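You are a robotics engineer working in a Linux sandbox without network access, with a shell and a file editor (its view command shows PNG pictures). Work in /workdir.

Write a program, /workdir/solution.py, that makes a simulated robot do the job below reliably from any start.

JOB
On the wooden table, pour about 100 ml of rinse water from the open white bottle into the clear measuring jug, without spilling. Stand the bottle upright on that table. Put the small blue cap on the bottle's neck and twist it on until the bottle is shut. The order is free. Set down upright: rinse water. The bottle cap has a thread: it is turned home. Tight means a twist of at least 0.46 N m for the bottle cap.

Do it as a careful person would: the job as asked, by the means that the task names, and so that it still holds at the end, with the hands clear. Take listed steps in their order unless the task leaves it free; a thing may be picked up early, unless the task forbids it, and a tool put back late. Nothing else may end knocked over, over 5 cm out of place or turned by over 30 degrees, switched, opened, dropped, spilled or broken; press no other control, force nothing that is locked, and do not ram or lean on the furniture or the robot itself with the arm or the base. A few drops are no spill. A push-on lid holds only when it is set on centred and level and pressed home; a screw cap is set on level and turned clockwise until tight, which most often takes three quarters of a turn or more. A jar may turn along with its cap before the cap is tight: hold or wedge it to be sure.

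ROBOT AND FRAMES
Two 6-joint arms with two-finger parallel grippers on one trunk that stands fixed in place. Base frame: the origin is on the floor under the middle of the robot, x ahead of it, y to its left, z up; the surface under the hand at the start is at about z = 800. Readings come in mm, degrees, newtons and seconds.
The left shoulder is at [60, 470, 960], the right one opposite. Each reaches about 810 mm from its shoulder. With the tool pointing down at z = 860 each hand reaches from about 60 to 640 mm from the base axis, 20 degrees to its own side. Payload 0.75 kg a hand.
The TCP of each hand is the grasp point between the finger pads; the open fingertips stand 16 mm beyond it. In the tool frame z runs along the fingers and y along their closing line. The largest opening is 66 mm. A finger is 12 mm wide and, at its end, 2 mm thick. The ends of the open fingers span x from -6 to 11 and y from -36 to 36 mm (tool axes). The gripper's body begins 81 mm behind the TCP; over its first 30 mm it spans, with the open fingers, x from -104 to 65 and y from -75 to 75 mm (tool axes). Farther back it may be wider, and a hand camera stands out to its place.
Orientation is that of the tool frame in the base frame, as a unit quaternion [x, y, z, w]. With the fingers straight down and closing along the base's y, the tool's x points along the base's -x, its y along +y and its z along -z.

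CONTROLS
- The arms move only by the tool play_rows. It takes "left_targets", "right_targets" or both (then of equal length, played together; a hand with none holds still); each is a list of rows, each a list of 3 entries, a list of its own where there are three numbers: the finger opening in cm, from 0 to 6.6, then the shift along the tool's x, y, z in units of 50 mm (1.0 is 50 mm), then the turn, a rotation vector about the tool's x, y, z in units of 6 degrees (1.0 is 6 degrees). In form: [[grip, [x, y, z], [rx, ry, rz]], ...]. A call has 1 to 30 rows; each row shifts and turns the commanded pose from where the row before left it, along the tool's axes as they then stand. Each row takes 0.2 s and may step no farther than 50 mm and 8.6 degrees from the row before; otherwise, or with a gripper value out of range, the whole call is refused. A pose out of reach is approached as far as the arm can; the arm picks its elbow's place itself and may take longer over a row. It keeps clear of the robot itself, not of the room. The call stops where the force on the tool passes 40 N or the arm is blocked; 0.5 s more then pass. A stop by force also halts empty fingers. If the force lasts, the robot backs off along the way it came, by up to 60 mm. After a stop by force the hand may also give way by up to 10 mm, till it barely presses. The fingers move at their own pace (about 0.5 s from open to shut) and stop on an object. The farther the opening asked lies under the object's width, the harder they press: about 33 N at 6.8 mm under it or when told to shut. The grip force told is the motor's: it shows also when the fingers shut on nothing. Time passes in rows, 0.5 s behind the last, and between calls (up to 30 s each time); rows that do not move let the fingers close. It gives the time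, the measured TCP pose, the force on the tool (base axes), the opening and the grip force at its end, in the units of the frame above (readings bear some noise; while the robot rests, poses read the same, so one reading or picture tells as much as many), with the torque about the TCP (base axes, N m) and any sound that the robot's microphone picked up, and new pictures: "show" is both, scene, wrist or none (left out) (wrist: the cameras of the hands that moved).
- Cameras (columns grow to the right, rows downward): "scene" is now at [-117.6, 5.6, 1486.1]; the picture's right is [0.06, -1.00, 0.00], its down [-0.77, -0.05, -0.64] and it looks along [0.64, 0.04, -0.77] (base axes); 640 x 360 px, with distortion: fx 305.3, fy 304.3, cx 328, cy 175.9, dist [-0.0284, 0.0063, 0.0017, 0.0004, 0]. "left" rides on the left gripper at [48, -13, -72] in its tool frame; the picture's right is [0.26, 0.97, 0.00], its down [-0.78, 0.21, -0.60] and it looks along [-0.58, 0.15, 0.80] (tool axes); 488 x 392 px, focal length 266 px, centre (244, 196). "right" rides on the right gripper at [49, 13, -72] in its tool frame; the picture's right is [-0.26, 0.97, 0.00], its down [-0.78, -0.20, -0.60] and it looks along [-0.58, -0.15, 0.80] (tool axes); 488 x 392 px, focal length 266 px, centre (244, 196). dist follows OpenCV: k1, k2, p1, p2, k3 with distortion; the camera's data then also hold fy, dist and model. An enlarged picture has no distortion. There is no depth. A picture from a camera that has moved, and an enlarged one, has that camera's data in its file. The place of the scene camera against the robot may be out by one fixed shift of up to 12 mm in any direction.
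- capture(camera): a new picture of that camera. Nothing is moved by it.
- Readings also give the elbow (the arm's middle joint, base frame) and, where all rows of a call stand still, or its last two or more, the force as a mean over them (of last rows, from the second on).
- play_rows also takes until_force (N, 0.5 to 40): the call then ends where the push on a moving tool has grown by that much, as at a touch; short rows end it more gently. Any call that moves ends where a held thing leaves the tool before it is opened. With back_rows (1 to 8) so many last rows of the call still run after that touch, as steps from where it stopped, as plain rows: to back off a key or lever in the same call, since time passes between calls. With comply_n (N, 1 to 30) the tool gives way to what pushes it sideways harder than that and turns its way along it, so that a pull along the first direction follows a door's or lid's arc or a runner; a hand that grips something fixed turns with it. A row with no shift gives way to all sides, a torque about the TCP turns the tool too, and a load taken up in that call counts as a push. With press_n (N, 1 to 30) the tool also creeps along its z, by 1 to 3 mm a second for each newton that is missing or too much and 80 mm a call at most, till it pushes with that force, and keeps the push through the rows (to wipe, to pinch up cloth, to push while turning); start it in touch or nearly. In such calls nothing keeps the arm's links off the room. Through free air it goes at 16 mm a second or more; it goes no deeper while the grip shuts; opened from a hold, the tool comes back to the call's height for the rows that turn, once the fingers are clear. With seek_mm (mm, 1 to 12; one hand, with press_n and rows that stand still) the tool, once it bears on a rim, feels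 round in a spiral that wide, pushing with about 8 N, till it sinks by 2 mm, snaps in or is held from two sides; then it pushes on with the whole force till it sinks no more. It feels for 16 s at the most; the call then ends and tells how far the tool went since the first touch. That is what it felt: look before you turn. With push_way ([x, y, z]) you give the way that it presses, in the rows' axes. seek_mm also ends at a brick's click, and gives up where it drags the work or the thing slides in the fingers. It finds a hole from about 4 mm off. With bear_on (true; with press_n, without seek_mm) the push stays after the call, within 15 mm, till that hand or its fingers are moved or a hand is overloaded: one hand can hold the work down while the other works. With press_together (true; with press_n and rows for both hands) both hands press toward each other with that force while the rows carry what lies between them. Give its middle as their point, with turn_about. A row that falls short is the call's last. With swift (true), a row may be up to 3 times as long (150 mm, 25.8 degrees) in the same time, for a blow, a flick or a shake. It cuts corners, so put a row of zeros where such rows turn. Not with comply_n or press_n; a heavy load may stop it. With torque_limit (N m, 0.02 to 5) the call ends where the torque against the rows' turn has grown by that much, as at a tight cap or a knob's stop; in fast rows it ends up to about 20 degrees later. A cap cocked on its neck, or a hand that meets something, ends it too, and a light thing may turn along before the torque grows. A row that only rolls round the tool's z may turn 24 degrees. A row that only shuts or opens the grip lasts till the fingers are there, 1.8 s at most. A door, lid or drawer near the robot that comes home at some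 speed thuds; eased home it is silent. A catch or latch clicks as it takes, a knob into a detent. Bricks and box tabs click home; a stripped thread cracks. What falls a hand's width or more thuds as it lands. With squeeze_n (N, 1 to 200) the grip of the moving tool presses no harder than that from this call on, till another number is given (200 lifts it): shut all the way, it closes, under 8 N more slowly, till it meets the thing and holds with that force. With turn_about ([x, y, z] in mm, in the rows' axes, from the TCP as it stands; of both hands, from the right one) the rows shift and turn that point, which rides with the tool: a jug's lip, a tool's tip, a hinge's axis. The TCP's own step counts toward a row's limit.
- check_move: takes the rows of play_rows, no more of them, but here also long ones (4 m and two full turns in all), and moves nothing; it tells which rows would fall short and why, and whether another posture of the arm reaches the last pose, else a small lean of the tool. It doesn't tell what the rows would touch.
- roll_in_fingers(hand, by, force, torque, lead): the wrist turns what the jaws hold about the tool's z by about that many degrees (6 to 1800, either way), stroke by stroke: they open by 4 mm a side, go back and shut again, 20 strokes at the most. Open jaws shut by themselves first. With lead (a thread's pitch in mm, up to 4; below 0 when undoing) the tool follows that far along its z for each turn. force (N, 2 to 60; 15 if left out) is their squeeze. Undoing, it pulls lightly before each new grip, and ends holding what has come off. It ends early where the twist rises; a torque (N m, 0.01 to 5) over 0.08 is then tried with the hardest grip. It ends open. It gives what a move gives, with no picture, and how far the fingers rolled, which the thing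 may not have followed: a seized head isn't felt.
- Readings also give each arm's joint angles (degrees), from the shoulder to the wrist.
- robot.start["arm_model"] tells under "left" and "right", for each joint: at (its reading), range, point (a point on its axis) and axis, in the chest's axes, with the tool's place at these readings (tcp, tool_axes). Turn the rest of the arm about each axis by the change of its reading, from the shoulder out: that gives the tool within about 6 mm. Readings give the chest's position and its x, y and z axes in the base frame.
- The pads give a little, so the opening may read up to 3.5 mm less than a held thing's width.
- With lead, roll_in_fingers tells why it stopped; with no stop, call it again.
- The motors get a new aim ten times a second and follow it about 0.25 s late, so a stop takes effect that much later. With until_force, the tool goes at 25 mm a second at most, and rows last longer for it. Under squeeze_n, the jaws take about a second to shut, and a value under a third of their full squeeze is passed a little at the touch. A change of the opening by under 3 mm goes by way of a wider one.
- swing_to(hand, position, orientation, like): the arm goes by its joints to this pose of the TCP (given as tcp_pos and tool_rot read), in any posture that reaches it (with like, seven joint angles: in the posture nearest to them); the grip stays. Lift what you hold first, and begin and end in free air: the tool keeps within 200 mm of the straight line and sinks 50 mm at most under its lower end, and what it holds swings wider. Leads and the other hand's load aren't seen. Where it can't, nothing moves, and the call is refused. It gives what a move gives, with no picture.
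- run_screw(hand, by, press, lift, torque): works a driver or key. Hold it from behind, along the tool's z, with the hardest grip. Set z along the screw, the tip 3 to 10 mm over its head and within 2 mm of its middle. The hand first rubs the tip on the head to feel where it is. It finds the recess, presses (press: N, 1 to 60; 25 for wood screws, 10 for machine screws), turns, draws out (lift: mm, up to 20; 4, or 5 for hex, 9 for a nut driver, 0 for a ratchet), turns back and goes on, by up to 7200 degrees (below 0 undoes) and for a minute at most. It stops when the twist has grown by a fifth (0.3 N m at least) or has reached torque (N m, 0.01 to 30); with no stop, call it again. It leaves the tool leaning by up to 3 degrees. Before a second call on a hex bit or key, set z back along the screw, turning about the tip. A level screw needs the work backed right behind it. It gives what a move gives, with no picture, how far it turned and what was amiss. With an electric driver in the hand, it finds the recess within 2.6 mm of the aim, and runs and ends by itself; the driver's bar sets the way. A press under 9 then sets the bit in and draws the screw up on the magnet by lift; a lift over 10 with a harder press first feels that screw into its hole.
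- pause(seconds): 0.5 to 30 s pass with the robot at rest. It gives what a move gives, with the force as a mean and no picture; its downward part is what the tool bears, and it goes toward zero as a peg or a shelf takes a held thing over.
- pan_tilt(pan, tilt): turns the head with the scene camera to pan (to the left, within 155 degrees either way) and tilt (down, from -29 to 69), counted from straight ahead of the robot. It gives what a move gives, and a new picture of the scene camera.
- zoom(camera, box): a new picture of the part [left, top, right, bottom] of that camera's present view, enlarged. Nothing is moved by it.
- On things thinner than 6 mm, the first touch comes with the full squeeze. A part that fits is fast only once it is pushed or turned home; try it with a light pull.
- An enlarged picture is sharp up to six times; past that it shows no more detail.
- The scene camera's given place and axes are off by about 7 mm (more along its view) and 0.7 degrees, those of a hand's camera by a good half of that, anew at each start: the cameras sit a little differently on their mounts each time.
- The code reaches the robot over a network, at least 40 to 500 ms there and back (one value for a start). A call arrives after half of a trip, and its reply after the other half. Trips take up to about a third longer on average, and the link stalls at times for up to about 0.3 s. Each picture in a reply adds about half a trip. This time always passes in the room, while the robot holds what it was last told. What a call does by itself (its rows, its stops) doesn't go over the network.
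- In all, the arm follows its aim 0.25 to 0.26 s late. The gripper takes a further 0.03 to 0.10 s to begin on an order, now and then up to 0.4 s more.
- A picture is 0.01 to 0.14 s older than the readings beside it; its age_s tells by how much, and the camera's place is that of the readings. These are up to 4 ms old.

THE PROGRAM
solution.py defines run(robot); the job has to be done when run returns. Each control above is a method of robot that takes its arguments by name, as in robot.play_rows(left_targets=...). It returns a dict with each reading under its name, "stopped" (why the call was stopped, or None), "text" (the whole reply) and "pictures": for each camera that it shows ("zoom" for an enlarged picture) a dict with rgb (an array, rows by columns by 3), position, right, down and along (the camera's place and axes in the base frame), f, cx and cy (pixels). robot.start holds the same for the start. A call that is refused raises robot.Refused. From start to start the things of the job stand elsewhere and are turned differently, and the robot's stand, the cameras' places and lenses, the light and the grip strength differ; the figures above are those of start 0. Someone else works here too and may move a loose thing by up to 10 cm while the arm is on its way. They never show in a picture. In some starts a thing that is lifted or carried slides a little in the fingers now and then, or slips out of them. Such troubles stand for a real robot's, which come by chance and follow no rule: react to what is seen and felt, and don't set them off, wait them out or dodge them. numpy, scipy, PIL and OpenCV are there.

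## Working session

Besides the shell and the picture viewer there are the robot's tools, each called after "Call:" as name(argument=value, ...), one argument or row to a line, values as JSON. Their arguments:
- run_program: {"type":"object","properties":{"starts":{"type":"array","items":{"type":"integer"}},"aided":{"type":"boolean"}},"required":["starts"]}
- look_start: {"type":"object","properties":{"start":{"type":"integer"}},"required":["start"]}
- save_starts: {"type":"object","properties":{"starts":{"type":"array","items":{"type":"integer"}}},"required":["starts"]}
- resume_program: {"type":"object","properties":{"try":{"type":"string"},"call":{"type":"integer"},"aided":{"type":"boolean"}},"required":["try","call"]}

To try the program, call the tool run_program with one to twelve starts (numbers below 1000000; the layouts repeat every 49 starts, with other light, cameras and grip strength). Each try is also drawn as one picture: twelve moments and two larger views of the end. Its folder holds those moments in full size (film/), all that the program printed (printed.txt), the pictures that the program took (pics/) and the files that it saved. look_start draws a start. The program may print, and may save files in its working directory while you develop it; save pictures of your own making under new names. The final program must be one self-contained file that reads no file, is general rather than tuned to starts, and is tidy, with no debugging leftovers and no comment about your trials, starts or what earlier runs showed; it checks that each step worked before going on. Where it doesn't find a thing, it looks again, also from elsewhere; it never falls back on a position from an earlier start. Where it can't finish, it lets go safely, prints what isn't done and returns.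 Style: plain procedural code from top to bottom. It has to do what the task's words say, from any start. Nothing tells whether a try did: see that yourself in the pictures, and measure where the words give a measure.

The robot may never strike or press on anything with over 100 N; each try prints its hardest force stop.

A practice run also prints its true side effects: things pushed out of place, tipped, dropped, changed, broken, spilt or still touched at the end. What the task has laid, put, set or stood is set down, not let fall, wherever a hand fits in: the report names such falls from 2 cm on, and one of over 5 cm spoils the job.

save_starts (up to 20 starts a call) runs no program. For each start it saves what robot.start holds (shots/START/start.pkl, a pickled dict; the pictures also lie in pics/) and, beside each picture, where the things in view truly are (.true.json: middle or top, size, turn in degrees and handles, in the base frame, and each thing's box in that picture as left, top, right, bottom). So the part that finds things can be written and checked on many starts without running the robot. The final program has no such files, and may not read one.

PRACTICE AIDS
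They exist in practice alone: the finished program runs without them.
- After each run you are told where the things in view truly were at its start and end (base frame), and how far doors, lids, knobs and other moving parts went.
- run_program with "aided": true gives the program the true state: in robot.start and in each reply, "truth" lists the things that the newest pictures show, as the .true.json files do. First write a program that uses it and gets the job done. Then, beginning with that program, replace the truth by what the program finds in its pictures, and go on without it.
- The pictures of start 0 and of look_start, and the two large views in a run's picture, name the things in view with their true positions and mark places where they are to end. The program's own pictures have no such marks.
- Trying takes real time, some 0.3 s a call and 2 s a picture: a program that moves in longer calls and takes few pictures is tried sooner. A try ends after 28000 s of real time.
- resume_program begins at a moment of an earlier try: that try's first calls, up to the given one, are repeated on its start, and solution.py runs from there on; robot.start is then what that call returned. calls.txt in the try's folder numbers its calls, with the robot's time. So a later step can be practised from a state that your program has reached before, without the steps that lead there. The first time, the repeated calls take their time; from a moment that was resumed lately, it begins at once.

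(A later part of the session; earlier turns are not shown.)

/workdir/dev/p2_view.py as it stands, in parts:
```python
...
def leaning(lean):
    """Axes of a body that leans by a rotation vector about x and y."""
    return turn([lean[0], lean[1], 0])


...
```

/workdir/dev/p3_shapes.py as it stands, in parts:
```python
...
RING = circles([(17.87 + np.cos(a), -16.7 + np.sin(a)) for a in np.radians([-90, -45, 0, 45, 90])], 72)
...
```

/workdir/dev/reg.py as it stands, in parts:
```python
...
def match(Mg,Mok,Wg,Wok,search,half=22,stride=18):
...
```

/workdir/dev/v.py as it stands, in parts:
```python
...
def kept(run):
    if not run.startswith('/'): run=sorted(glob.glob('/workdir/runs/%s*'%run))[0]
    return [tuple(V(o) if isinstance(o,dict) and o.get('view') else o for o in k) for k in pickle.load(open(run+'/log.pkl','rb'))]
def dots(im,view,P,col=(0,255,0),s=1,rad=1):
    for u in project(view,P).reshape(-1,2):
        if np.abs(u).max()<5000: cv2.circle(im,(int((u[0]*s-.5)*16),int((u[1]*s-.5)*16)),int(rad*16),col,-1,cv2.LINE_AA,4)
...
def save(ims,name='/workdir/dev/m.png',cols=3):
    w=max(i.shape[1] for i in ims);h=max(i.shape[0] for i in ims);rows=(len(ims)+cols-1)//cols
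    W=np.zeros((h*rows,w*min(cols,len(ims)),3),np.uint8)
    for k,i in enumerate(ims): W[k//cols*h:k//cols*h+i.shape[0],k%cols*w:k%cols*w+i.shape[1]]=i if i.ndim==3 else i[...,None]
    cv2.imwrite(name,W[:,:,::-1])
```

```bash
cd /workdir; grep -v -e '^  twist' -e '^SHOT' -e travel -e settled -e confirm -e sight runs/037_start18/printed.txt | cut -c1-170 | sed -n 1,215p
```

```text
calibrated 0.18 [-0.58  0.07 -0.57 -6.5   4.67  0.78] [-1.03  0.02 -0.28  2.58  1.25 -1.68] [ 0.79 -0.01  0.1  -2.03 -0.43  0.05]
CHECKPOINT calibrated call 55 clock 181.0 cpu 68 wall 217
fetch namespace(ease=0.9386250125901251, hand='left', yaw=-29.683729529730368, lean=15) [540. 200. 845.]
cap gripped 36.6 207.9
  cap in hand 0.79 [ 4.6  0.1 19.3] lean [0.5 0.2] pivot [-0.3 15.2] 36.6 210.3
pour plan namespace(ease=0.4729802377205295, hand='right', grip=namespace(ease=0.549371730886584, place=array([562.40770294,  70.26142756, 800.        ]), yaw=27.07918933
gripped right 30.4 29.3 260.7
  in hand right 1.0 [-0.1 -0.1 -0.8  0.1  0.1] slide 0.8 opening 30.4 260.7
  carried 0 False [  0.3  -0.2 -21.9]
  in hand right 1.0 [ 0.1  0.1 -1.   0.1 -0.1] slide 1.8 opening 30.4 263.7
  carried 1 True [ -0.4  -0.4 -16.4]
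  in hand right 0.9 [ 0.4  0.2 -1.9  0.1 -0.5] slide 3.7 opening 30.0 266.7
  carried 1 True [-0.4 -0.4 -0.2]
  in hand right 0.97 [ 0.5  0.2 -0.   0.1 -0.5] slide 3.7 opening 30.0 269.2
  in hand right 1.0 [ 0.5  0.2  0.1  0.1 -0.5] slide 3.6 opening 30.0 278.7
  in hand right 0.7 [ 0.2  1.5 -6.6  0.1 -0.3] slide 10.2 opening 29.5 289.0
  halfway [-1.2  1.   3.6]
  in hand right 0.93 [-0.1  1.   0.8 -0.1  0. ] slide 9.3 opening 28.2 305.0
  down 6 -2.7
  down 11 -2.6
pour plan namespace(ease=0.6667202365624973, hand='right', grip=namespace(ease=1.0, place=array([518.27043854,   2.77694079, 800.        ]), yaw=15.892644267231724), end=
gripped right 30.3 29.4 354.5
  in hand right 1.0 [-0.1 -0.2  1.1  0.1  0.1] slide -1.1 opening 30.3 354.5
  carried 0 True [ -0.5  -0.1 -21.3]
  in hand right 1.0 [ 0.2 -0.1 -0.9  0.1 -0.2] slide -0.2 opening 30.3 357.4
  carried 0 True [-0.2 -1.1  1.7]
  in hand right 1.0 [ 0.2 -0.1 -0.   0.1 -0.2] slide -0.2 opening 30.3 359.9
  carried 1 True [-0.5  0.4 -0.3]
  in hand right 1.0 [ 0.2 -0.1 -0.   0.1 -0.2] slide -0.1 opening 30.3 361.8
  in hand right 1.0 [ 0.2 -0.1 -0.   0.1 -0.2] slide -0.1 opening 30.3 371.3
  in hand right 0.73 [ 0.3  2.3 -9.2  0.2 -0.4] slide 9.1 opening 29.8 380.1
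  halfway [-0.1  0.2  8.7]
  in hand right 1.0 [ 0.   0.8  5.3 -0.1 -0.1] slide 3.9 opening 29.6 395.7
  down 6 -1.6
  down 11 -1.7
pour plan namespace(ease=0.666708354557453, hand='right', grip=namespace(ease=1.0, place=array([518.64516798,   2.98880169, 800.        ]), yaw=15.882068252243457), end=n
gripped right 29.9 28.6 446.3
  in hand right 1.0 [-0.  -0.1 -1.1  0.1  0.1] slide 1.1 opening 29.9 446.3
  carried 0 True [  0.   -1.3 -21.3]
  in hand right 1.0 [ 0.1 -0.1 -0.6  0.1 -0. ] slide 1.7 opening 29.9 449.4
  carried 0 True [ 0.1 -0.2  1.8]
  in hand right 1.0 [ 0.1 -0.1 -0.2  0.1 -0.1] slide 1.9 opening 29.9 451.8
  carried 1 True [-0.7  0.4 -0.3]
  in hand right 1.0 [ 0.2 -0.1 -0.1  0.1 -0.2] slide 1.9 opening 29.9 453.9
  in hand right 1.0 [ 0.2 -0.1 -0.   0.1 -0.1] slide 2.0 opening 29.8 463.3
STOPPED right stopped in row 11 (right hand): the held thing left the tool; the commanded pose is now th 467.2 [0.0, -2.6, 2.1] [  53.9   31.5   87.8 -123.    44.4  -16.8
  in hand right 0.0 [0. 0. 0. 0. 0.] slide 20.0 opening 0.2 473.5
  halfway [ 0.2 -1.1 -1.9]
  in hand right 0.0 [0. 0. 0. 0. 0.] slide 20.0 opening 0.2 489.0
pour plan namespace(ease=0.6699240186441032, hand='right', grip=namespace(ease=1.0, place=array([500.81294255,  32.54975297, 800.        ]), yaw=18.74428817647835), end=n
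gripped right 30.1 28.6 533.0
  in hand right 1.0 [-0.  -0.2 -0.9  0.1  0.1] slide 0.9 opening 30.1 533.0
  carried 0 True [ -1.    0.3 -21.8]
  in hand right 1.0 [ 0.2 -0.2 -1.1  0.1 -0.2] slide 2.0 opening 30.0 535.9
  carried 0 True [-0.7 -0.2  0.1]
  in hand right 1.0 [ 0.3 -0.2 -0.1  0.1 -0.3] slide 2.1 opening 30.0 538.4
  carried 1 True [ 0.9 -0.7  2.6]
  in hand right 1.0 [ 0.3 -0.3  0.   0.2 -0.2] slide 2.1 opening 30.0 540.8
  in hand right 1.0 [ 0.3 -0.2 -0.1  0.2 -0.2] slide 2.1 opening 30.0 550.3
  in hand right 0.47 [  0.1   0.4 -12.1   0.1  -0.2] slide 14.2 opening 28.8 558.1
  halfway [ 0.6 -2.4  8.6]
  in hand right 0.8 [-0.3  1.1 -7.5  0.   0.3] slide 21.7 opening 28.0 573.7
  down 6 -5.8
  down 11 -6.2
  down 16 -6.2
pour plan namespace(ease=0.6670547233569329, hand='right', grip=namespace(ease=1.0, place=array([512.49146085,   1.69494992, 800.        ]), yaw=16.190366523546203), end=
gripped right 30.2 29.1 625.5
  in hand right 1.0 [-0.1 -0.   1.1  0.1  0.1] slide -1.1 opening 30.2 625.5
  carried 0 True [ -0.6  -1.2 -21.6]
  in hand right 1.0 [ 0.   0.  -0.7  0.1 -0. ] slide -0.4 opening 30.2 628.4
  carried 0 True [-0.7  0.9 -1.2]
  in hand right 1.0 [ 0.1  0.  -0.   0.1 -0.1] slide -0.4 opening 30.2 630.9
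  carried 1 True [ 0.5 -0.2  1.3]
  in hand right 0.97 [ 0.1  0.  -0.   0.1 -0.1] slide -0.4 opening 30.2 632.7
  in hand right 1.0 [0.  0.  0.1 0.1 0. ] slide -0.5 opening 30.2 642.3
  in hand right 0.93 [ 0.3  1.7 -3.8  0.  -0.4] slide 3.3 opening 30.2 653.6
  tilted 81.3 80.78 [-0.4  0.4 -7.4] 30.2 30.2 660.0
  back [-0.5 -2.7  5.2]
  level left 0.9 [ 568.4 -142.2  800. ] 8.8 0.078 664.4
  level left 0.9 [ 568.7 -142.1  800. ] 8.8 0.075 667.2
  in hand right 0.8 [ 0.4  1.9 -0.9  0.2 -0.5] slide 4.2 opening 30.2 667.2
  tilted 84.08 83.39 [ 0.3  1.5 -6.3] 30.2 30.5 675.7
  back [-1.9 -3.3  6.9]
  level left 0.9 [ 568.  -142.5  800. ] 8.1 0.079 680.1
  level left 0.92 [ 568.1 -142.7  800. ] 7.4 0.078 682.9
  in hand right 0.7 [ 0.3  2.5 -2.7  0.2 -0.3] slide 6.9 opening 30.5 682.9
  halfway [ 0.   1.5 -2.2]
  in hand right 1.0 [ 0.4  1.   3.5 -0.  -0.4] slide 3.5 opening 30.1 698.7
  down 6 -0.8
  down 11 -1.0
pour plan namespace(ease=0.6662216497436815, hand='right', grip=namespace(ease=1.0, place=array([524.37325957,   1.7067193 , 800.        ]), yaw=15.448858757202757), end=
gripped right 30.1 28.8 752.1
  in hand right 1.0 [-0.1  0.2 -0.4 -0.   0.1] slide 0.4 opening 30.1 752.1
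  carried 0 True [  0.1   0.1 -20.9]
  in hand right 1.0 [ 0.1  0.2 -0.7  0.  -0.1] slide 1.1 opening 30.1 755.3
  carried 0 True [-0.7  0.1 -0.7]
  in hand right 1.0 [ 0.2  0.2 -0.1  0.1 -0.2] slide 1.2 opening 30.1 757.8
  carried 1 True [-0.5 -0.1  1.3]
  in hand right 1.0 [ 0.1  0.2  0.1  0.1 -0.1] slide 1.1 opening 30.1 759.7
  in hand right 0.97 [ 0.1  0.2 -0.   0.1 -0.1] slide 1.1 opening 30.1 769.2
  in hand right 0.93 [  0.1   0.9 -13.1   0.   -0.2] slide 14.2 opening 28.3 776.9
  halfway [ 0.2 -3.   7.2]
  in hand right 0.83 [-0.3  1.7 -8.6 -0.   0.3] slide 22.9 opening 27.8 792.1
  down 6 -6.5
  down 11 -7.3
  down 16 -7.2
pour plan namespace(ease=0.666664558952212, hand='right', grip=namespace(ease=1.0, place=array([518.59470235,   2.29336731, 800.        ]), yaw=15.843086365287235), end=n
gripped right 29.8 29.0 849.0
  in hand right 1.0 [ 0.1 -0.2 -0.8  0.1 -0.1] slide 0.8 opening 29.8 849.0
  carried 0 True [ -0.1  -0.9 -19.9]
  in hand right 1.0 [ 0.2 -0.1 -0.7  0.1 -0.3] slide 1.5 opening 29.8 852.0
  carried 0 True [-0.4  0.6 -1.3]
  in hand right 1.0 [ 0.3 -0.1 -0.   0.1 -0.3] slide 1.6 opening 29.8 854.4
  carried 1 True [-1.3  0.5  2.4]
  in hand right 1.0 [ 0.3 -0.1  0.   0.2 -0.2] slide 1.6 opening 29.8 856.3
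  in hand right 1.0 [ 0.2 -0.1 -0.   0.1 -0.2] slide 1.6 opening 29.8 865.8
  in hand right 0.63 [ 0.2  2.2 -7.3  0.2 -0.3] slide 8.9 opening 29.7 877.3
  halfway [-0.1 -1.4 -2.2]
  in hand right 0.93 [ 0.5  0.8  3.1  0.1 -0.5] slide 5.7 opening 29.5 892.6
  down 6 -1.1
  down 11 -1.1
pour plan namespace(ease=0.6661494444262982, hand='right', grip=namespace(ease=1.0, place=array([528.30564862,   4.6350992 , 800.        ]), yaw=15.38458976253132), end=n
gripped right 30.3 28.8 940.6
  in hand right 1.0 [ 0.1 -0.2  0.3  0.  -0.1] slide -0.3 opening 30.3 940.6
  carried 0 True [ -0.2   1.4 -18.5]
  in hand right 1.0 [ 0.2 -0.1 -0.4  0.1 -0.2] slide 0.1 opening 30.3 943.7
  carried 0 True [-0.3 -1.4 13.8]
  in hand right 0.0 [0. 0. 0. 0. 0.] slide 20.0 opening 0.0 946.2
pour plan namespace(ease=0.6625133486434277, hand='right', grip=namespace(ease=0.9897473644581348, place=array([530.81820478,   4.02655786, 800.        ]), yaw=15.1945551
gripped right 29.9 28.8 992.8
  in hand right 1.0 [ 0.1 -0.  -1.9  0.1 -0.1] slide 1.9 opening 29.9 992.8
  carried 0 True [ -0.1  -0.8 -21.8]
  in hand right 1.0 [ 0.1  0.  -0.5  0.1 -0.1] slide 2.4 opening 29.9 995.9
  carried 0 True [-0.6  1.1  2.9]
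  in hand right 1.0 [ 0.1  0.  -0.   0.1 -0.1] slide 2.4 opening 29.9 998.4
  carried 1 True [ 0.  -0.7  0. ]
  in hand right 0.97 [ 0.1  0.   0.1  0.  -0.1] slide 2.3 opening 29.9 1000.2
  in hand right 1.0 [ 0.1  0.  -0.1  0.1 -0.1] slide 2.4 opening 29.9 1009.7
  in hand right 0.73 [ 0.3  1.8 -6.5  0.2 -0.4] slide 8.9 opening 29.6 1017.5
  halfway [ 0.5 -2.1  8.4]
  in hand right 0.77 [ 0.4  0.8 -2.8  0.2 -0.4] slide 11.7 opening 28.8 1032.8
  down 6 -2.2
  down 11 -2.1
pour plan namespace(ease=0.47066883008868116, hand='right', grip=namespace(ease=0.888888376551478, place=array([544.88394047,  13.51312621, 800.        ]), yaw=14.9188950
gripped right 30.1 28.9 1086.9
  in hand right 1.0 [ 0.1 -0.   0.1  0.1 -0.1] slide -0.1 opening 30.1 1086.9
  carried 0 False [ -0.2  -0.7 -17. ]
  in hand right 0.97 [ 0.2  0.  -0.4  0.1 -0.2] slide 0.2 opening 30.1 1090.0
  carried 1 True [ -0.2  -0.5 -12.1]
  in hand right 1.0 [ 0.3  0.2 -0.7  0.1 -0.3] slide 0.9 opening 30.1 1092.5
  carried 1 True [-0.7 -0.3 -1.5]
  in hand right 1.0 [ 0.4  0.1 -0.   0.1 -0.4] slide 1.0 opening 30.1 1094.3
  in hand right 0.97 [ 0.3  0.2  0.   0.1 -0.3] slide 1.0 opening 30.1 1103.8
  in hand right 0.73 [ 0.3  1.9 -3.8  0.2 -0.4] slide 4.8 opening 30.1 1111.7
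  tilted 86.19 85.94 [-0.2 -0.9  3.5] 30.1 30.1 1120.0
  back [-1.2 -2.1  5.8]
  level left 0.69 [ 567.4 -142.1  800. ] 44.8 0.105 1124.6
  level left 0.65 [ 567.5 -142.   800. ] 46.3 0.106 1127.4
  in hand right 0.8 [ 0.4  1.9 -0.5  0.2 -0.4] slide 5.2 opening 30.1 1127.4
  tilted 87.0 86.41 [-0.1  0.9 -5.3] 30.1 30.1 1136.1
  back [-0.7 -2.6  6.7]
  level left 0.83 [ 571.9 -144.3  800. ] 40.4 0.11 1140.8
  level left 0.86 [ 571.7 -144.4  800. ] 41.2 0.113 1143.7
  in hand right 0.7 [ 0.3  1.9 -0.1  0.2 -0.4] slide 5.4 opening 30.1 1143.7
  tilted 87.0 86.78 [-0.1  1.4 -5.2] 30.1 30.1 1152.7
  back [-0.1 -2.3  5.7]
  level left 0.85 [ 571.4 -144.   800. ] 44.8 0.11 1157.4
  level left 0.82 [ 571.5 -144.7  800. ] 44.1 0.11 1160.3
  in hand right 0.7 [ 0.4  1.9 -0.1  0.2 -0.4] slide 5.5 opening 30.1 1160.3
  tilted 87.0 86.77 [-0.6  0.8 -4.9] 30.1 30.1 1169.2
  back [-0.2 -1.6  5.4]
  level left 0.82 [ 572.2 -144.9  800. ] 44.1 0.11 1173.9
  level left 0.82 [ 572.2 -144.9  800. ] 45.6 0.112 1176.9
  in hand right 0.73 [ 0.4  1.8 -0.2  0.2 -0.4] slide 5.7 opening 30.1 1176.9
  tilted 87.0 86.78 [-0.1  0.4 -4.4] 30.1 30.1 1186.1
  back [-0.9 -3.2  4.9]
  level left 0.79 [ 571.9 -144.4  800. ] 45.6 0.11 1190.8
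  level left 0.76 [ 571.9 -144.4  800. ] 45.6 0.11 1193.6
  in hand right 0.73 [ 0.3  2.   0.   0.2 -0.3] slide 5.7 opening 30.1 1193.6
  tilted 87.0 86.55 [ 0.3  2.  -4.5] 30.1 30.1 1201.4
  back [-0.4 -3.3  4.8]
  level left 0.81 [ 571.8 -144.4  800. ] 47.0 0.11 1206.1
  level left 0.79 [ 572.  -144.4  800. ] 46.3 0.111 1209.0
  in hand right 0.73 [ 0.3  2.1 -0.1  0.2 -0.4] slide 5.8 opening 30.1 1209.0
  tilted 87.0 85.96 [-0.1  1.9 -5.3] 30.1 30.1 1217.9
  back [-1.1 -2.2  6.2]
  level left 0.79 [ 572.  -144.5  800. ] 46.3 0.11 1222.6
  level left 0.81 [ 572.  -144.6  800. ] 45.6 0.11 1225.5
  in hand right 0.7 [ 0.3  2.  -0.1  0.2 -0.4] slide 5.9 opening 30.1 1225.5
  tilted 87.0 86.65 [-0.1  0.8 -5.1] 30.1 30.1 1234.4
  back [-1.1 -1.7  5.2]
  level left 0.81 [ 572.1 -144.7  800. ] 46.3 0.109 1239.0
  level left 0.79 [ 572.1 -144.6  800. ] 46.3 0.11 1241.9
  halfway [-0.6  0.1 -1.7]
  in hand right 0.7 [ 0.3  1.8  0.   0.2 -0.4] slide 5.8 opening 30.0 1257.3
  down 6 -3.2
  down 11 -3.3
  down 16 -3.1
Not done: the water is not poured and the bottle is not shut, because the water could not be poured into the jug.
cpu 179 wall 1479 calls 644
```

View /workdir/runs/037_start18/film.png

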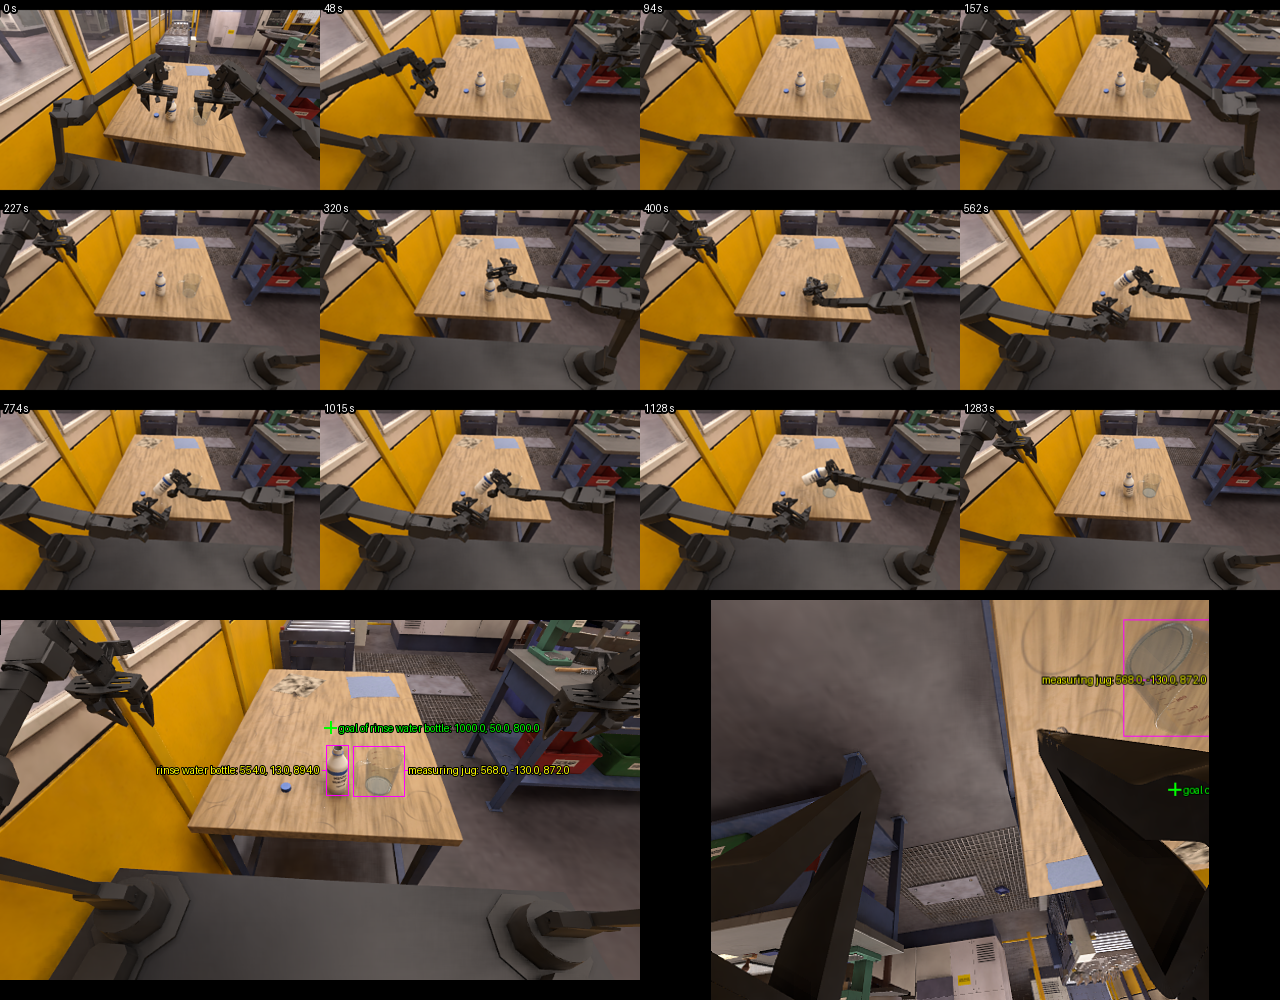

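```bash
cd /workdir; for s in 24 34; do echo == $s; grep -v -e '^  twist' -e '^SHOT' -e travel -e settled -e confirm -e sight -e 'down ' -e neck -e 'cap in hand' runs/037_start$s/printed.txt | sed -e 's/namespace//g; s/array//g; s/\([0-9]\.[0-9][0-9]\)[0-9]*/\1/g; s/  */ /g' | cut -c1-190 | awk '/in hand/{ if ($0 ~ /slide/) {match($0,/slide [-0-9.]+/); s=substr($0,RSTART+6,RLENGTH-6); match($0,/opening [-0-9.]+/); o=substr($0,RSTART+8,RLENGTH-8); printf " [%s|%s]", s,o; next}} /carried/{printf " c%s%s", $2, ($3=="True"?"":"d"); next} /halfway/{printf " HALF"; next} /level/{printf " L=%s", $(NF-2); next} /back/{next} {printf "\n%s", $0}' ; done
```

```text
== 24

PRESS ['hardest press of base, trunk or arm so far: 31 N'] 58.4 21 [65.7, -26.7, 0.0, 116.7, -90.7, 39.3, -112.5] [-1.7, -12.5, 0.0, 80.2, 1.4, 100.0, -1.2]
PRESS ['hardest press of base, trunk or arm so far: 35 N'] 59.5 22 [65.7, -26.8, 0.0, 117.2, -92.5, 38.0, -114.4] [-1.7, -12.5, 0.0, 80.2, 1.4, 100.0, -1.2]
PRESS ['hardest press of base, trunk or arm so far: 40 N'] 69.3 25 [67.1, 30.1, 0.0, 37.0, -82.2, 85.4, -115.9] [-1.7, -12.6, 0.0, 80.2, 1.4, 100.0, -1.2]
calibrated 0.26 [-0.24 0.13 0.55 -1.87 -2.31 13.57] [-2.79 -0.73 0.28 7.85 -1.27 0.72] [-0.09 -0.1 0.07 -0.82 -0.81 2.4 ]
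CHECKPOINT calibrated call 56 clock 184.1 cpu 68 wall 215
move 0.0 (ease=0.69, hand='left', grip=(ease=0.74, place=([678.83, 140.47, 800. ]), yaw=-8.03), end=(ease=0.99, place=([500., 0., 800.]), yaw=-16.88))
gripped left 29.8 29.5 241.7 [1.3|29.8] c0d [2.3|29.8] c1 [2.7|29.9] c1 [2.9|29.9] c1 [2.8|29.9] c2 [2.8|29.9] c2 [2.7|29.9] c2 [2.7|29.9] c3 [2.7|29.9] c3 [2.7|29.9] c3 [2.7|29.9]
pour plan (ease=0.90, hand='right', grip=(ease=1.0, place=([508.21, -0.21, 800. ]), yaw=16.34), end=(place=([533.95 , -49.11, 800. ]), yaw=7.88, sense=-1, spin=24, watcher='left', watching=(
gripped right 30.3 30.0 317.8 [-0.6|30.3] c0 [0.6|30.1] c0 [0.5|30.1] c1 [0.6|30.1] [0.7|30.1] [9.4|30.1] HALF [6.0|29.8]
pour plan (ease=0.81, hand='right', grip=(ease=0.81, place=([564.05, -53.85, 800. ]), yaw=-0.45), end=(place=([533.95 , -49.11, 800. ]), yaw=7.88, sense=-1, spin=24, watcher='left', watching
gripped right 30.6 30.1 412.2 [-0.7|30.6] c0 [-0.4|30.6] c0 [-0.4|30.6] c1 [-0.3|30.6] [-0.3|30.6] [7.0|30.1] HALF [6.7|30.2]
pour plan (ease=0.83, hand='right', grip=(ease=0.85, place=([566.59, -51.52, 800. ]), yaw=-0.44), end=(place=([533.95 , -49.11, 800. ]), yaw=7.88, sense=-1, spin=24, watcher='left', watching
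gripped right 30.1 29.7 506.5 [0.3|30.1] c0 [0.6|30.1] c0 [0.6|30.1] c1 [0.7|30.1] [0.6|30.1] [6.2|30.1] HALF [3.6|29.8]
pour plan (ease=0.90, hand='right', grip=(ease=1.0, place=([546.54, -52.40, 800. ]), yaw=0.63), end=(place=([533.95 , -49.11, 800. ]), yaw=7.88, sense=-1, spin=24, watcher='left', watching=(
gripped right 30.0 30.6 598.0 [0.4|30.0] c0 [1.0|30.0] c0 [1.0|30.0] c1 [1.0|30.0] [1.0|30.0] [5.4|30.0] HALF [5.4|29.9]
pour plan (ease=0.78, hand='right', grip=(ease=0.75, place=([567.69, -54.09, 800. ]), yaw=-0.67), end=(place=([533.95 , -49.11, 800. ]), yaw=7.88, sense=-1, spin=24, watcher='left', watching
gripped right 30.2 30.3 687.6 [-1.0|30.2] c0 [-0.0|30.1] c0 [-0.0|30.1] c1 [-0.1|30.1] [-0.0|30.1] [8.5|30.0] HALF [3.1|29.8]
pour plan (ease=0.90, hand='right', grip=(ease=1.0, place=([542.04, -52.76, 800. ]), yaw=0.87), end=(place=([533.95 , -49.11, 800. ]), yaw=7.88, sense=-1, spin=24, watcher='left', watching=(
gripped right 29.7 30.5 778.5 [0.8|29.7] c0 [1.4|29.7] c0 [1.4|29.7] c1 [1.4|29.7] [1.4|29.7] [9.1|29.6] HALF [6.3|29.6]
pour plan (ease=0.90, hand='right', grip=(ease=0.99, place=([553.23, -52.72, 800. ]), yaw=0.23), end=(place=([533.95 , -49.11, 800. ]), yaw=7.88, sense=-1, spin=24, watcher='left', watching=
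gripped right 30.4 29.9 876.1 [1.0|30.4] c0 [1.5|30.4] c0 [1.3|30.4] c1 [1.4|30.4] [1.4|30.4] [6.4|30.1] HALF [6.5|30.0]
pour plan (ease=0.79, hand='right', grip=(ease=0.78, place=([568.25 , -53.03, 800. ]), yaw=-0.63), end=(place=([533.95 , -49.11, 800. ]), yaw=7.88, sense=-1, spin=24, watcher='left', watchin
gripped right 30.4 30.0 964.8 [0.1|30.4] c0 [0.6|30.4] c0 [0.5|30.4] c1 [0.6|30.4] [0.5|30.4] [4.5|30.1]
 tilted 81.3 80.77 [-1.6 -0.2 2. ] 30.1 30.4 998.4 L=9.6 L=10.3 [5.4|30.4]
 tilted 84.07 83.63 [-0.3 -0.7 -5.1] 30.4 30.5 1013.6 L=10.3 L=10.3 [9.7|30.4] HALF [5.3|29.6]
pour plan (ease=0.90, hand='right', grip=(ease=1.0, place=([546.49, -54.32 , 800. ]), yaw=0.51), end=(place=([533.95 , -49.11, 800. ]), yaw=7.88, sense=-1, spin=24, watcher='left', watching=
gripped right 30.1 30.4 1092.0 [-0.1|30.1] c0 [0.4|30.1] c0 [0.4|30.1] c1 [0.4|30.1] [0.5|30.1] [3.1|30.0]
 tilted 86.43 86.46 [-0.6 -1.1 2.3] 30.0 30.0 1124.3 L=108.0 L=108.8 HALF
stand (ease=0.83, hand='right', grip=(ease=1.0, place=([533.95 , -49.11, 800. ]), yaw=7.88), end=(ease=0.84, place=([340., 80., 800.]), yaw=13.01)) c0 [3.2|30.1] c1 [3.2|30.1] c2 [3.2|30.1] c3 [3.3|30.1]
CHECKPOINT poured call 586 clock 1178.8 cpu 175 wall 1230
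cap plan (ease=0.66, hold=(ease=1.0, place=([352.52, 74.51, 800. ]), yaw=21.75), grip=(ease=1.0, hand='left', yaw=-35.24, lean=0)) 1187.0
holding right 53.0 5.7 0.8
holding right 53.1 5.1 0.6 1212.5
cap gripped 35.9 1241.0
seated? [ 1. 0.3 -0.4] [-0.5 1.6] 1288.2
seated? [-0.2 -0.4 -8.1] [-0.6 0.1] 1328.9
CHECKPOINT seated call 696 clock 1328.9 cpu 186 wall 1380
twisted 0.85 272.0
final 0.62 [ 0.1 0.1 -2.3] [ 0.2 -0.7]
Done: about 108 ml are poured, the bottle stands upright and its cap is tight.
cpu 188 wall 1447 calls 737== 34

calibrated 0.21 [ 0.18 -0.25 1.1 -13.52 3.77 5.64] [-0.64 0.04 -0.17 2.76 -0.32 -0.03] [-0.99 -0.08 0.02 1.98 1.31 -2.83]
CHECKPOINT calibrated call 56 clock 174.4 cpu 65 wall 212
pour plan (ease=0.43, hand='left', grip=(ease=1.0, place=([641.07, 309.39, 800. ]), yaw=14.54), end=(place=([654.30, 293.37, 800. ]), yaw=12.04, sense=-1, spin=8, watcher='right', watching=(
gripped left 29.9 30.0 208.9 [0.9|29.9] c0 [1.5|29.9] c0 [1.5|29.9] c1 [1.5|29.9] [1.5|29.9] [6.2|29.6] HALF [6.3|29.5]
pour plan (ease=0.40, hand='left', grip=(ease=0.86, place=([681.03, 290.01, 800. ]), yaw=3.83), end=(place=([654.39, 293.37, 800. ]), yaw=12.05, sense=-1, spin=8, watcher='right', watching=(
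gripped left 29.7 29.4 289.3 [1.6|29.7] c0 [1.9|29.7] c0 [1.9|29.7] c1 [1.8|29.7] [1.8|29.7] [17.2|28.2] HALF [17.3|28.2]
pour plan (ease=0.42, hand='left', grip=(ease=0.95, place=([659.09, 290.09, 800. ]), yaw=3.28), end=(place=([654.39, 293.37, 800. ]), yaw=12.05, sense=-1, spin=8, watcher='right', watching=(
gripped left 30.3 29.1 364.6 [-0.9|30.3] c0 [0.3|30.3] c0 [0.1|30.3] c1 [0.2|30.3] [0.2|30.3] [20.0|27.6] HALF [19.0|27.4]
pour plan (ease=0.40, hand='left', grip=(ease=0.88, place=([686.63, 297.69, 800. ]), yaw=4.62), end=(place=([654.30, 293.37, 800. ]), yaw=12.04, sense=-1, spin=8, watcher='right', watching=(
gripped left 29.8 30.1 445.5 [0.2|29.8] c0 [0.4|29.8] c0 [0.5|29.8] c1 [0.5|29.8] [0.6|29.8] [1.7|29.8]
 tilted 81.3 81.04 [0.3 1. 1.8] 29.8 29.8 472.9 L=50.0 L=50.7 [1.7|29.8]
 tilted 83.39 82.42 [-2.4 1.5 11.9] 29.8 29.8 487.2 L=75.0 L=75.7 [1.8|29.8]
 tilted 83.46 82.42 [-1.4 2. 12.3] 29.8 29.8 501.5 L=79.4 L=80.1 [5.6|29.1] HALF [14.6|27.8]
pour plan (ease=0.33, hand='left', grip=(ease=1.0, place=([658.66, 296.70, 800. ]), yaw=13.85), end=(place=([688.69, 298.17, 800. ]), yaw=2.43, sense=-1, spin=8, watcher='right', watching=([
gripped left 30.2 30.0 565.0 [-0.8|30.2] c0 [-0.6|30.2] c0 [-0.7|30.2]
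STOPPED left stopped in row 6 (left hand): the held thing left the tool; the commanded pose is now the 572.8 [-1.7, 1.1, 0.2] [ 23.8 34.7 90.6 -144. 43.3 -30.4] c1 [20.0|0.0]
pour plan (ease=0.31, hand='left', grip=(ease=0.88, place=([688.14, 295.16, 800. ]), yaw=4.44), end=(place=([688.70, 298.15 , 800. ]), yaw=2.43, sense=-1, spin=8, watcher='right', watching=(
gripped left 30.3 30.3 608.1 [-1.2|30.3] c0 [-0.6|30.3] c0 [-0.7|30.3] c1 [-0.7|30.3] [-0.6|30.3]
STOPPED left stopped in row 11 (left hand): the held thing left the tool; the commanded pose is now the 623.9 [8.2, -4.4, 2.2] [ 25.5 32.9 87.2 -138.9 39.7 -66.8] [20.0|0.0] HALF [20.0|0.0]
pour plan (ease=0.32, hand='left', grip=(ease=1.0, place=([691.67, 330.28, 800. ]), yaw=17.52), end=(place=([688.71, 298.13, 800. ]), yaw=2.43, sense=-1, spin=8, watcher='right', watching=([
gripped left 30.4 29.6 677.6 [-0.6|30.4] c0 [-0.1|30.4] c0 [-0.0|30.4] c1 [-0.2|30.4] [-0.0|30.4]
STOPPED left stopped in row 11 (left hand): the held thing left the tool; the commanded pose is now the 694.2 [8.7, -3.6, 2.6] [ 25.3 33.1 87.6 -139.4 40.5 -63.7] [20.0|0.0] HALF [20.0|0.0]
pour plan (ease=0.33, hand='left', grip=(ease=1.0, place=([690.86, 323.06, 800. ]), yaw=16.88), end=(place=([688.71, 298.14, 800. ]), yaw=2.43, sense=-1, spin=8, watcher='right', watching=([
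gripped left 29.9 30.3 747.8 [0.5|29.9] c0 [1.1|29.9] c0 [8.9|28.5]
pour plan (ease=0.33, hand='left', grip=(ease=1.0, place=([698.35, 325.14, 800. ]), yaw=17.21), end=(place=([688.70, 298.18, 800. ]), yaw=2.44, sense=-1, spin=8, watcher='right', watching=([
gripped left 29.6 29.9 800.5 [1.4|29.6] c0 [1.8|29.6] c0 [1.7|29.6] c1 [1.7|29.6] [1.7|29.6] [2.9|29.3]
 tilted 82.72 82.81 [-1.6 1.4 0.8] 29.3 29.3 828.8 L=88.9 L=89.7 [3.0|29.3]
 tilted 83.21 82.59 [ 0.3 1.4 10.2] 29.3 29.3 843.0 L=91.1 L=91.1 [3.0|29.3]
 tilted 82.99 82.04 [-2.3 1.5 10.9] 29.3 29.3 857.3 L=91.1 L=91.1 [2.9|29.3]
 tilted 82.44 81.9 [-1.5 2.2 11. ] 29.3 29.3 871.5 L=89.7 L=90.4 [2.9|29.3]
 tilted 82.3 81.56 [-1.2 1.2 9.9] 29.3 29.3 885.6 L=90.4 L=88.9 [2.9|29.3]
 tilted 81.96 81.28 [-1.2 0.5 11.9] 29.3 29.3 899.9 L=89.7 L=91.1 [2.9|29.3]
 tilted 81.68 81.03 [-1.3 1.2 11.7] 29.3 29.8 914.0 L=91.9 L=92.6 HALF [2.7|29.8]
Not done: the water is not poured and the bottle is not shut, because the water could not be poured into the jug.
cpu 117 wall 1170 calls 542
```

```bash
cd /workdir; cat > dev/brief.sh <<'E'
#!/bin/bash
for f in "$@"; do echo; echo == $f; grep -v -e '^  twist' -e '^SHOT' -e travel -e settled -e confirm -e sight -e 'down ' -e '  neck' -e 'cap in hand' -e 'PRESS' /workdir/runs/$f/printed.txt | sed -e 's/namespace//g; s/array//g; s/\([0-9]\.[0-9][0-9]\)[0-9]*/\1/g; s/  */ /g; s/watching=([^)]*)//' | cut -c1-230 | awk '/in hand/{ if ($0 ~ /slide/) {match($0,/slide [-0-9.]+/); s=substr($0,RSTART+6,RLENGTH-6); match($0,/opening [-0-9.]+/); o=substr($0,RSTART+8,RLENGTH-8); printf " [%s|%s]", s,o; next}} /carried/{printf " c%s%s", $2, ($3=="True"?"":"d"); next} /halfway/{printf " HALF"; next} /level/{printf " L=%s", $(NF-2); next} /back/{next} {printf "\n%s", $0}' ; done
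E
chmod +x dev/brief.sh; dev/brief.sh 037_start1 037_start2
```

```text
== 037_start1

calibrated 0.19 [ 0.32 -0.47 -0.48 -4.85 -10.17 9.13] [-1.37 0.11 -0.48 3.19 0.93 2. ] [ 0.24 0.02 0.11 -0. -1.8 -2.44]
CHECKPOINT calibrated call 57 clock 170.1 cpu 63 wall 208
pour plan (ease=0.38, hand='right', grip=(ease=0.54, place=([571.51, 61.74, 800. ]), yaw=66.11), end=(place=([ 570.61, -107.49, 800. ]), yaw=52.58, sense=-1, spin=8, watcher='left', , ease=0.55, clearness=0.93)) 170.1
gripped right 30.5 33.3 194.2 [-1.6|30.5] c0d [-1.1|30.5] c1 [1.8|30.6] c1 [1.8|30.6] c2 [1.6|30.6] [1.7|30.6] [3.3|30.4]
 tilted 81.3 81.52 [ 0.6 -0.2 -1. ] 30.4 30.4 225.8 L=11.0 L=11.0 [3.4|30.4]
 tilted 84.82 83.85 [-2.3 0.3 7.4] 30.4 30.4 239.1 L=52.9 L=52.9 [3.6|30.4]
 tilted 86.06 84.68 [-2.1 1.4 8.8] 30.4 30.3 252.2 L=72.0 L=72.0 [3.8|30.3]
 tilted 85.89 85.34 [-1.8 0.4 9.7] 30.3 30.3 265.5 L=82.3 L=81.6 [3.9|30.3]
 tilted 86.03 85.17 [-2.6 0.4 8.7] 30.3 30.3 278.9 L=86.0 L=86.0 [4.0|30.3] HALF [4.4|30.0]
pour plan (ease=0.38, hand='right', grip=(ease=0.49, place=([592.31, -98.07 , 800. ]), yaw=44.94), end=(place=([ 570.06, -107.91, 800. ]), yaw=52.57, sense=-1, spin=8, watcher='left', , ease=0.55, clearness=0.93)) 315.2
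gripped right 30.5 32.7 333.8 [-0.1|30.5] c0 [0.8|30.3] c0 [0.8|30.3] c1 [1.4|30.3] [1.4|30.3] [5.1|29.8] HALF [5.2|29.8]
pour plan (ease=0.38, hand='right', grip=(ease=0.49, place=([592.45 , -97.58, 800. ]), yaw=44.97), end=(place=([ 570.10, -107.97, 800. ]), yaw=52.56, sense=-1, spin=8, watcher='left', , ease=0.55, clearness=0.93)) 388.1
gripped right 30.5 33.3 406.2 [-1.0|30.5] c0 [-0.4|30.5] c0 [-0.5|30.5] c1 [-0.4|30.5] [-0.4|30.5] [0.7|30.0]
 tilted 85.14 85.24 [-0.7 -0.1 0.3] 30.0 30.0 438.7 L=114.7 L=114.7 HALF
stand (ease=0.80, hand='right', grip=(ease=1.0, place=([ 570.10, -107.97, 800. ]), yaw=52.56), end=(ease=0.84, place=([340., 80., 800.]), yaw=83.01)) c0 [1.0|30.0] c1 [1.0|30.0] c2 [1.0|29.9] c3 [1.0|29.9]
CHECKPOINT poured call 272 clock 486.7 cpu 106 wall 771
cap plan (ease=0.79, hold=(ease=1.0, place=([348.98, 82.35, 800. ]), yaw=22.38), grip=(ease=1.0, hand='left', yaw=-35.13, lean=0)) 493.3
holding right 52.3 4.7 1.9
holding right 51.8 7.1 2.7 521.2
cap gripped 36.0 536.5
seated? [-1.1 1.2 -9.3] [0. 0.6] 564.3
CHECKPOINT seated call 331 clock 564.3 cpu 114 wall 856
twisted 0.79 277.0
final 0.6 [ 0.4 0.2 -2.8] [ 0.6 -1.5]
Done: about 115 ml are poured, the bottle stands upright and its cap is tight.
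cpu 116 wall 923 calls 373
== 037_start2

calibrated 0.22 [ 0.63 -0.15 -0.63 14.26 -1.46 -0.9 ] [-0.21 0.39 -0.38 -0.18 -2.4 0.18] [ 1.15 0.53 -0.72 -2.57 -3. 6.21]
CHECKPOINT calibrated call 55 clock 178.8 cpu 70 wall 226
pour plan (ease=0.53, hand='right', grip=(ease=1.0, place=([359.00, 51.19, 800. ]), yaw=10.15), end=(place=([392.03, 14.92, 800. ]), yaw=11.96, sense=-1, spin=24, watcher='left', , ease=0.53, clearness=-0.22)) 178.8
gripped right 30.6 33.1 212.8 [-0.4|30.6] c0 [-0.0|30.6] c0 [-0.0|30.6] c1 [-0.1|30.6] [-0.0|30.6]
STOPPED right stopped in row 15 (right hand): the held thing left the tool; the commanded pose is now th 229.7 [-0.5, -4.0, 0.6] [ 70.3 26. 95.6 -100.4 68.5 -16.7] [20.0|0.1] HALF [20.0|0.1]
pour plan (ease=0.53, hand='right', grip=(ease=1.0, place=([384.64, 45.54 , 800. ]), yaw=7.80), end=(place=([392.03, 14.92, 800. ]), yaw=11.96, sense=-1, spin=24, watcher='left', , ease=0.53, clearness=-0.22)) 257.8
gripped right 30.2 33.1 285.6 [0.7|30.2] c0 [0.9|30.2] c0 [0.9|30.2] c1 [0.9|30.2] [0.9|30.2] [2.6|30.1]
 tilted 81.3 81.05 [-1.6 -0.3 -1.2] 30.1 30.1 312.4 L=30.9 L=30.9 [2.8|30.1]
 tilted 84.35 83.9 [-0.4 1.9 -0.3] 30.1 30.1 326.3 L=65.4 L=64.7 [2.9|30.1]
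 tilted 85.47 85.4 [-0.4 1.4 -0.5] 30.1 30.1 340.5 L=93.3 L=93.3 HALF
stand (ease=0.78, hand='right', grip=(ease=1.0, place=([392.03, 14.92, 800. ]), yaw=11.96), end=(ease=0.82, place=([380., 120., 800.]), yaw=41.52)) c0 [8.3|29.3]
CHECKPOINT poured call 182 clock 372.5 cpu 90 wall 552
move 0.0 (ease=0.92, hand='left', grip=(ease=1.0, place=([410.50, 9.83 , 800. ]), yaw=-112.70), end=(ease=0.93, place=([380., 120., 800.]), yaw=-117.56))
gripped left 30.3 32.7 405.5 [-0.2|30.3] c0 [0.0|30.3] c0 [-0.1|30.3] c1 [-0.0|30.3] c2 [0.1|30.3]
cap plan (ease=0.93, hold=(ease=0.88, place=([380.02, 119.93, 800. ]), yaw=31.52), grip=(ease=1.0, hand='left', yaw=-21.63, lean=0)) 432.3
holding right 55.9 5.9 -0.5
holding right 55.9 6.2 -0.1 463.7
cap gripped 36.5 482.2
seated? [-1.1 -0. -9. ] [0.4 0.4] 508.4
CHECKPOINT seated call 276 clock 508.4 cpu 110 wall 716
twisted 0.87 272.0
final 0.67 [ 1.1 0.3 -3.5] [0.1 0.7]
Done: about 93 ml are poured, the bottle stands upright and its cap is tight.
cpu 112 wall 793 calls 317
```

```bash
cd /workdir; dev/brief.sh 030_start1 030_start2 030_start3 030_start18 030_start24 030_start34 | grep -v -e '^pour plan' -e CHECKPOINT -e calibrated | cut -c1-260 | head -120
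```

```text
== 030_start1

gripped right 30.1 33.5 192.2 [0.8|30.1]
 lift [ 1.1 -1. -2. ]
 lift [0.6 0.2 0.1]
 lift [-0.2 1.2 4.9] [1.8|30.1]
STOPPED right clock: 202.2
left_tcp_pos: [371.2, 479.1, 1187.7]
left_tool_rot: [0.01, 0.99, 0.02, 0.11]
left_contact_force: [1.1, -0.5, 1.0]
left_ft_torque: [-0.03, 0.03, 0.02]
left_opening: 66.4
left_grasp_force: 0.1
left_joint angles: [-0.4, -13.6, 0.0, 80.9, -2.0, 99.1, -2.2]
left_elbow: [46.3, 469.3, 1264.5]
right_tcp_pos: [569.5, 62.7, 981.3]
right_tool_rot: [0.60, 0.37, 0.57, -0.40]
right_contact_force: [-17.7, -16.4, 0.5]
right_ft_torque: [0.31, -0.01, 0.24]
right_opening: 30.1
right_grasp_force: 32.8
right_joint angles: [38.8, 53.2, 0.0, 58.0, 122.7, 34.8, 54.7]
right_elbow: [274.0, -297.3, 1094.5]
right joints allow a turn about the tool's z of: [120.0, -230.0]
chest position: [-0.1, 0.1, 960.0]
chest axes: [[1.0, -0.00, -0.00], [0.00, 1.0, 0.0], [0.00, 0.0, 1.0]]
head pan, tilt: [3.0, 47.1]
hardest press of base, trunk or arm so far: 35 N
stops so far: 1, the hardest at 40 N
stopped in row 2 (right hand): the force on the tool passed its limit at 40 N (the readings are from after the stop); the commanded pose is now the measured one [2.2|30.1]
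STOPPED right clock: 203.6
left_tcp_pos: [371.2, 479.1, 1187.7]
left_tool_rot: [0.01, 0.99, 0.02, 0.11]
left_contact_force: [0.3, 1.0, -0.5]
left_ft_torque: [0.02, -0.01, 0.01]
left_opening: 66.4
left_grasp_force: 0.0
left_joint angles: [-0.4, -13.6, 0.0, 80.9, -2.0, 99.1, -2.2]
left_elbow: [46.3, 469.3, 1264.5]
right_tcp_pos: [567.3, 54.6, 975.5]
right_tool_rot: [0.60, 0.38, 0.57, -0.40]
right_contact_force: [-16.9, -14.2, 0.6]
right_ft_torque: [0.26, 0.06, 0.23]
right_opening: 30.1
right_grasp_force: 32.6
right_joint angles: [38.3, 52.1, 0.0, 61.1, 123.6, 35.8, 52.8]
right_elbow: [271.9, -301.1, 1097.8]
right joints allow a turn about the tool's z of: [120.0, -230.0]
chest position: [-0.1, 0.1, 960.0]
chest axes: [[1.0, -0.00, -0.00], [0.00, 1.0, 0.0], [0.00, 0.0, 1.0]]
head pan, tilt: [3.0, 47.1]
hardest press of base, trunk or arm so far: 35 N
stops so far: 2, the hardest at 40 N
stopped in row 4 (right hand): the force on the tool passed its limit at 40 N (the readings are from after the stop); the commanded pose is now the measured one [2.7|30.1]
watchers [-0.65, 1, 1, 1, 1, 0.01, -0.62, -0.56] [2.7|30.1]
STOPPED right clock: 209.9
left_tcp_pos: [520.5, 326.9, 1167.7]
left_tool_rot: [0.72, 0.67, 0.09, 0.11]
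left_contact_force: [-11.4, 3.4, -9.9]
left_ft_torque: [-0.07, -0.3, -0.01]
left_opening: 66.4
left_grasp_force: 0.1
left_joint angles: [18.7, 19.4, 0.0, 43.8, -3.6, 99.8, -76.4]
left_elbow: [205.1, 420.7, 1221.8]
right_tcp_pos: [568.7, 47.7, 976.1]
right_tool_rot: [0.60, 0.37, 0.56, -0.40]
right_contact_force: [-17.1, -15.6, 1.4]
right_ft_torque: [0.2, -0.07, 0.27]
right_opening: 30.1
right_grasp_force: 33.3
right_joint angles: [37.7, 51.2, 0.0, 62.7, 124.2, 36.6, 53.4]
right_elbow: [276.2, -305.4, 1101.1]
right joints allow a turn about the tool's z of: [120.0, -230.0]
chest position: [-0.1, 0.1, 960.0]
chest axes: [[1.0, 0.0, -0.00], [0.0, 1.0, 0.0], [0.00, 0.0, 1.0]]
head pan, tilt: [3.0, 47.1]
hardest press of base, trunk or arm so far: 35 N
stops so far: 3, the hardest at 40 N
stopped in row 4 (right hand): the force on the tool passed its limit at 40 N (the readings are from after the stop); the commanded pose is now the measured one [2.4|30.1]
 tilted 79.5 79.05 [-21.6 11.5 230.3] 217.4 L=10.3 L=9.6 [2.6|30.1]
 tilted 83.36 82.9 [-22.5 11.1 234.2] 231.0 L=59.5 L=59.5 [2.5|30.1]
 tilted 85.21 84.17 [-23.6 12.2 241.8] 244.5 L=88.2 L=88.2 [2.3|30.0]
 tilted 85.31 84.86 [-24.5 12.5 237.6] 258.2 L=101.4 L=101.4
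stand 0.95 (1.0, 89.80, 0, ([380., 80., 800.])) [2.7|30.0] [2.7|29.6] [2.7|29.6] [2.5|29.6]
cap plan 1.0 (1.0, 89.39, 0) (0.78, 99.99) left 312.4
gripped right 53.7 31.8 334.7
cap plan 1.0 (1.0, 89.39, 0) (0.79, 99.99) left 355.9
gripped right 46.8 33.0 375.8
cap plan 0.96 (1.0, 89.27, 0) (0.75, 99.99) left 388.2
gripped right 50.5 30.6 408.8
cap plan 0.95 (1.0, 89.22, 0) (0.72, 99.98) left 429.8
gripped right 45.7 32.9 454.4
cap plan 0.87 (1.0, 89.03, 0) (0.66, 99.99) left 466.8
gripped right 47.3 29.4 485.2
cap plan 0.85 (1.0, 88.96, 0) (0.61, 99.99) left 497.5
gripped right 41.1 29.8 517.3
cap plan 0.87 (1.0, 88.95, 0) (0.57, 99.99) left 529.6
gripped right 48.0 30.0 551.3
cap plan 0.86 (1.0, 88.90, 0) (0.52, 99.98) left 563.9
gripped right 41.3 31.1 588.2
cap plan 0.84 (1.0, 88.84, 0) (0.49, 99.98) left 600.5
gripped right 54.5 32.9 621.0
cap plan 0.84 (1.0, 88.84, 0) (0.49, 99.98) left 642.0
gripped right 50.2 31.7 658.1
Not done: the cap could not be put on the neck
cpu 97 wall 1439 calls 377
== 030_start2

gripped right 30.2 33.1 203.5 [1.1|30.2]
 lift [-1. -1.1 21. ]
 lift [-0.1 0.1 23.2] [1.1|27.6] [1.1|0.0]
gripped right 30.5 33.1 246.7 [-0.7|30.5]
STOPPED right clock: 250.1
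left_tcp_pos: [367.7, 478.5, 1183.4]
left_tool_rot: [-0.00, 0.99, -0.01, 0.09]
left_contact_force: [0.6, 0.2, -0.2]
left_ft_torque: [0.01, 0.02, -0.02]
left_opening: 65.8
left_grasp_force: 0.0
```

```bash
cd /workdir/dev; cat > t35.py <<'E'
from v import *
run=sys.argv[1]; idx=list(map(int,sys.argv[2:]))
H=[k for k in kept(run) if k[0]=='held']
print(len(H))
ims=[]
for i in idx:
    _,h,view,pose,share=H[i]; im=view.rgb.copy()
    dots(im,view,pose[:3]+RING[144:216:2]@leaning(pose[3:]).T)
    cv2.putText(im,'%d'%i,(5,20),0,.7,(255,255,0),2); ims.append(cv2.resize(im,(400,321)))
save(ims,cols=4)
E
python3 t35.py 037_start24 15 16 17 21 22 23 24 25
```

```text
79
```

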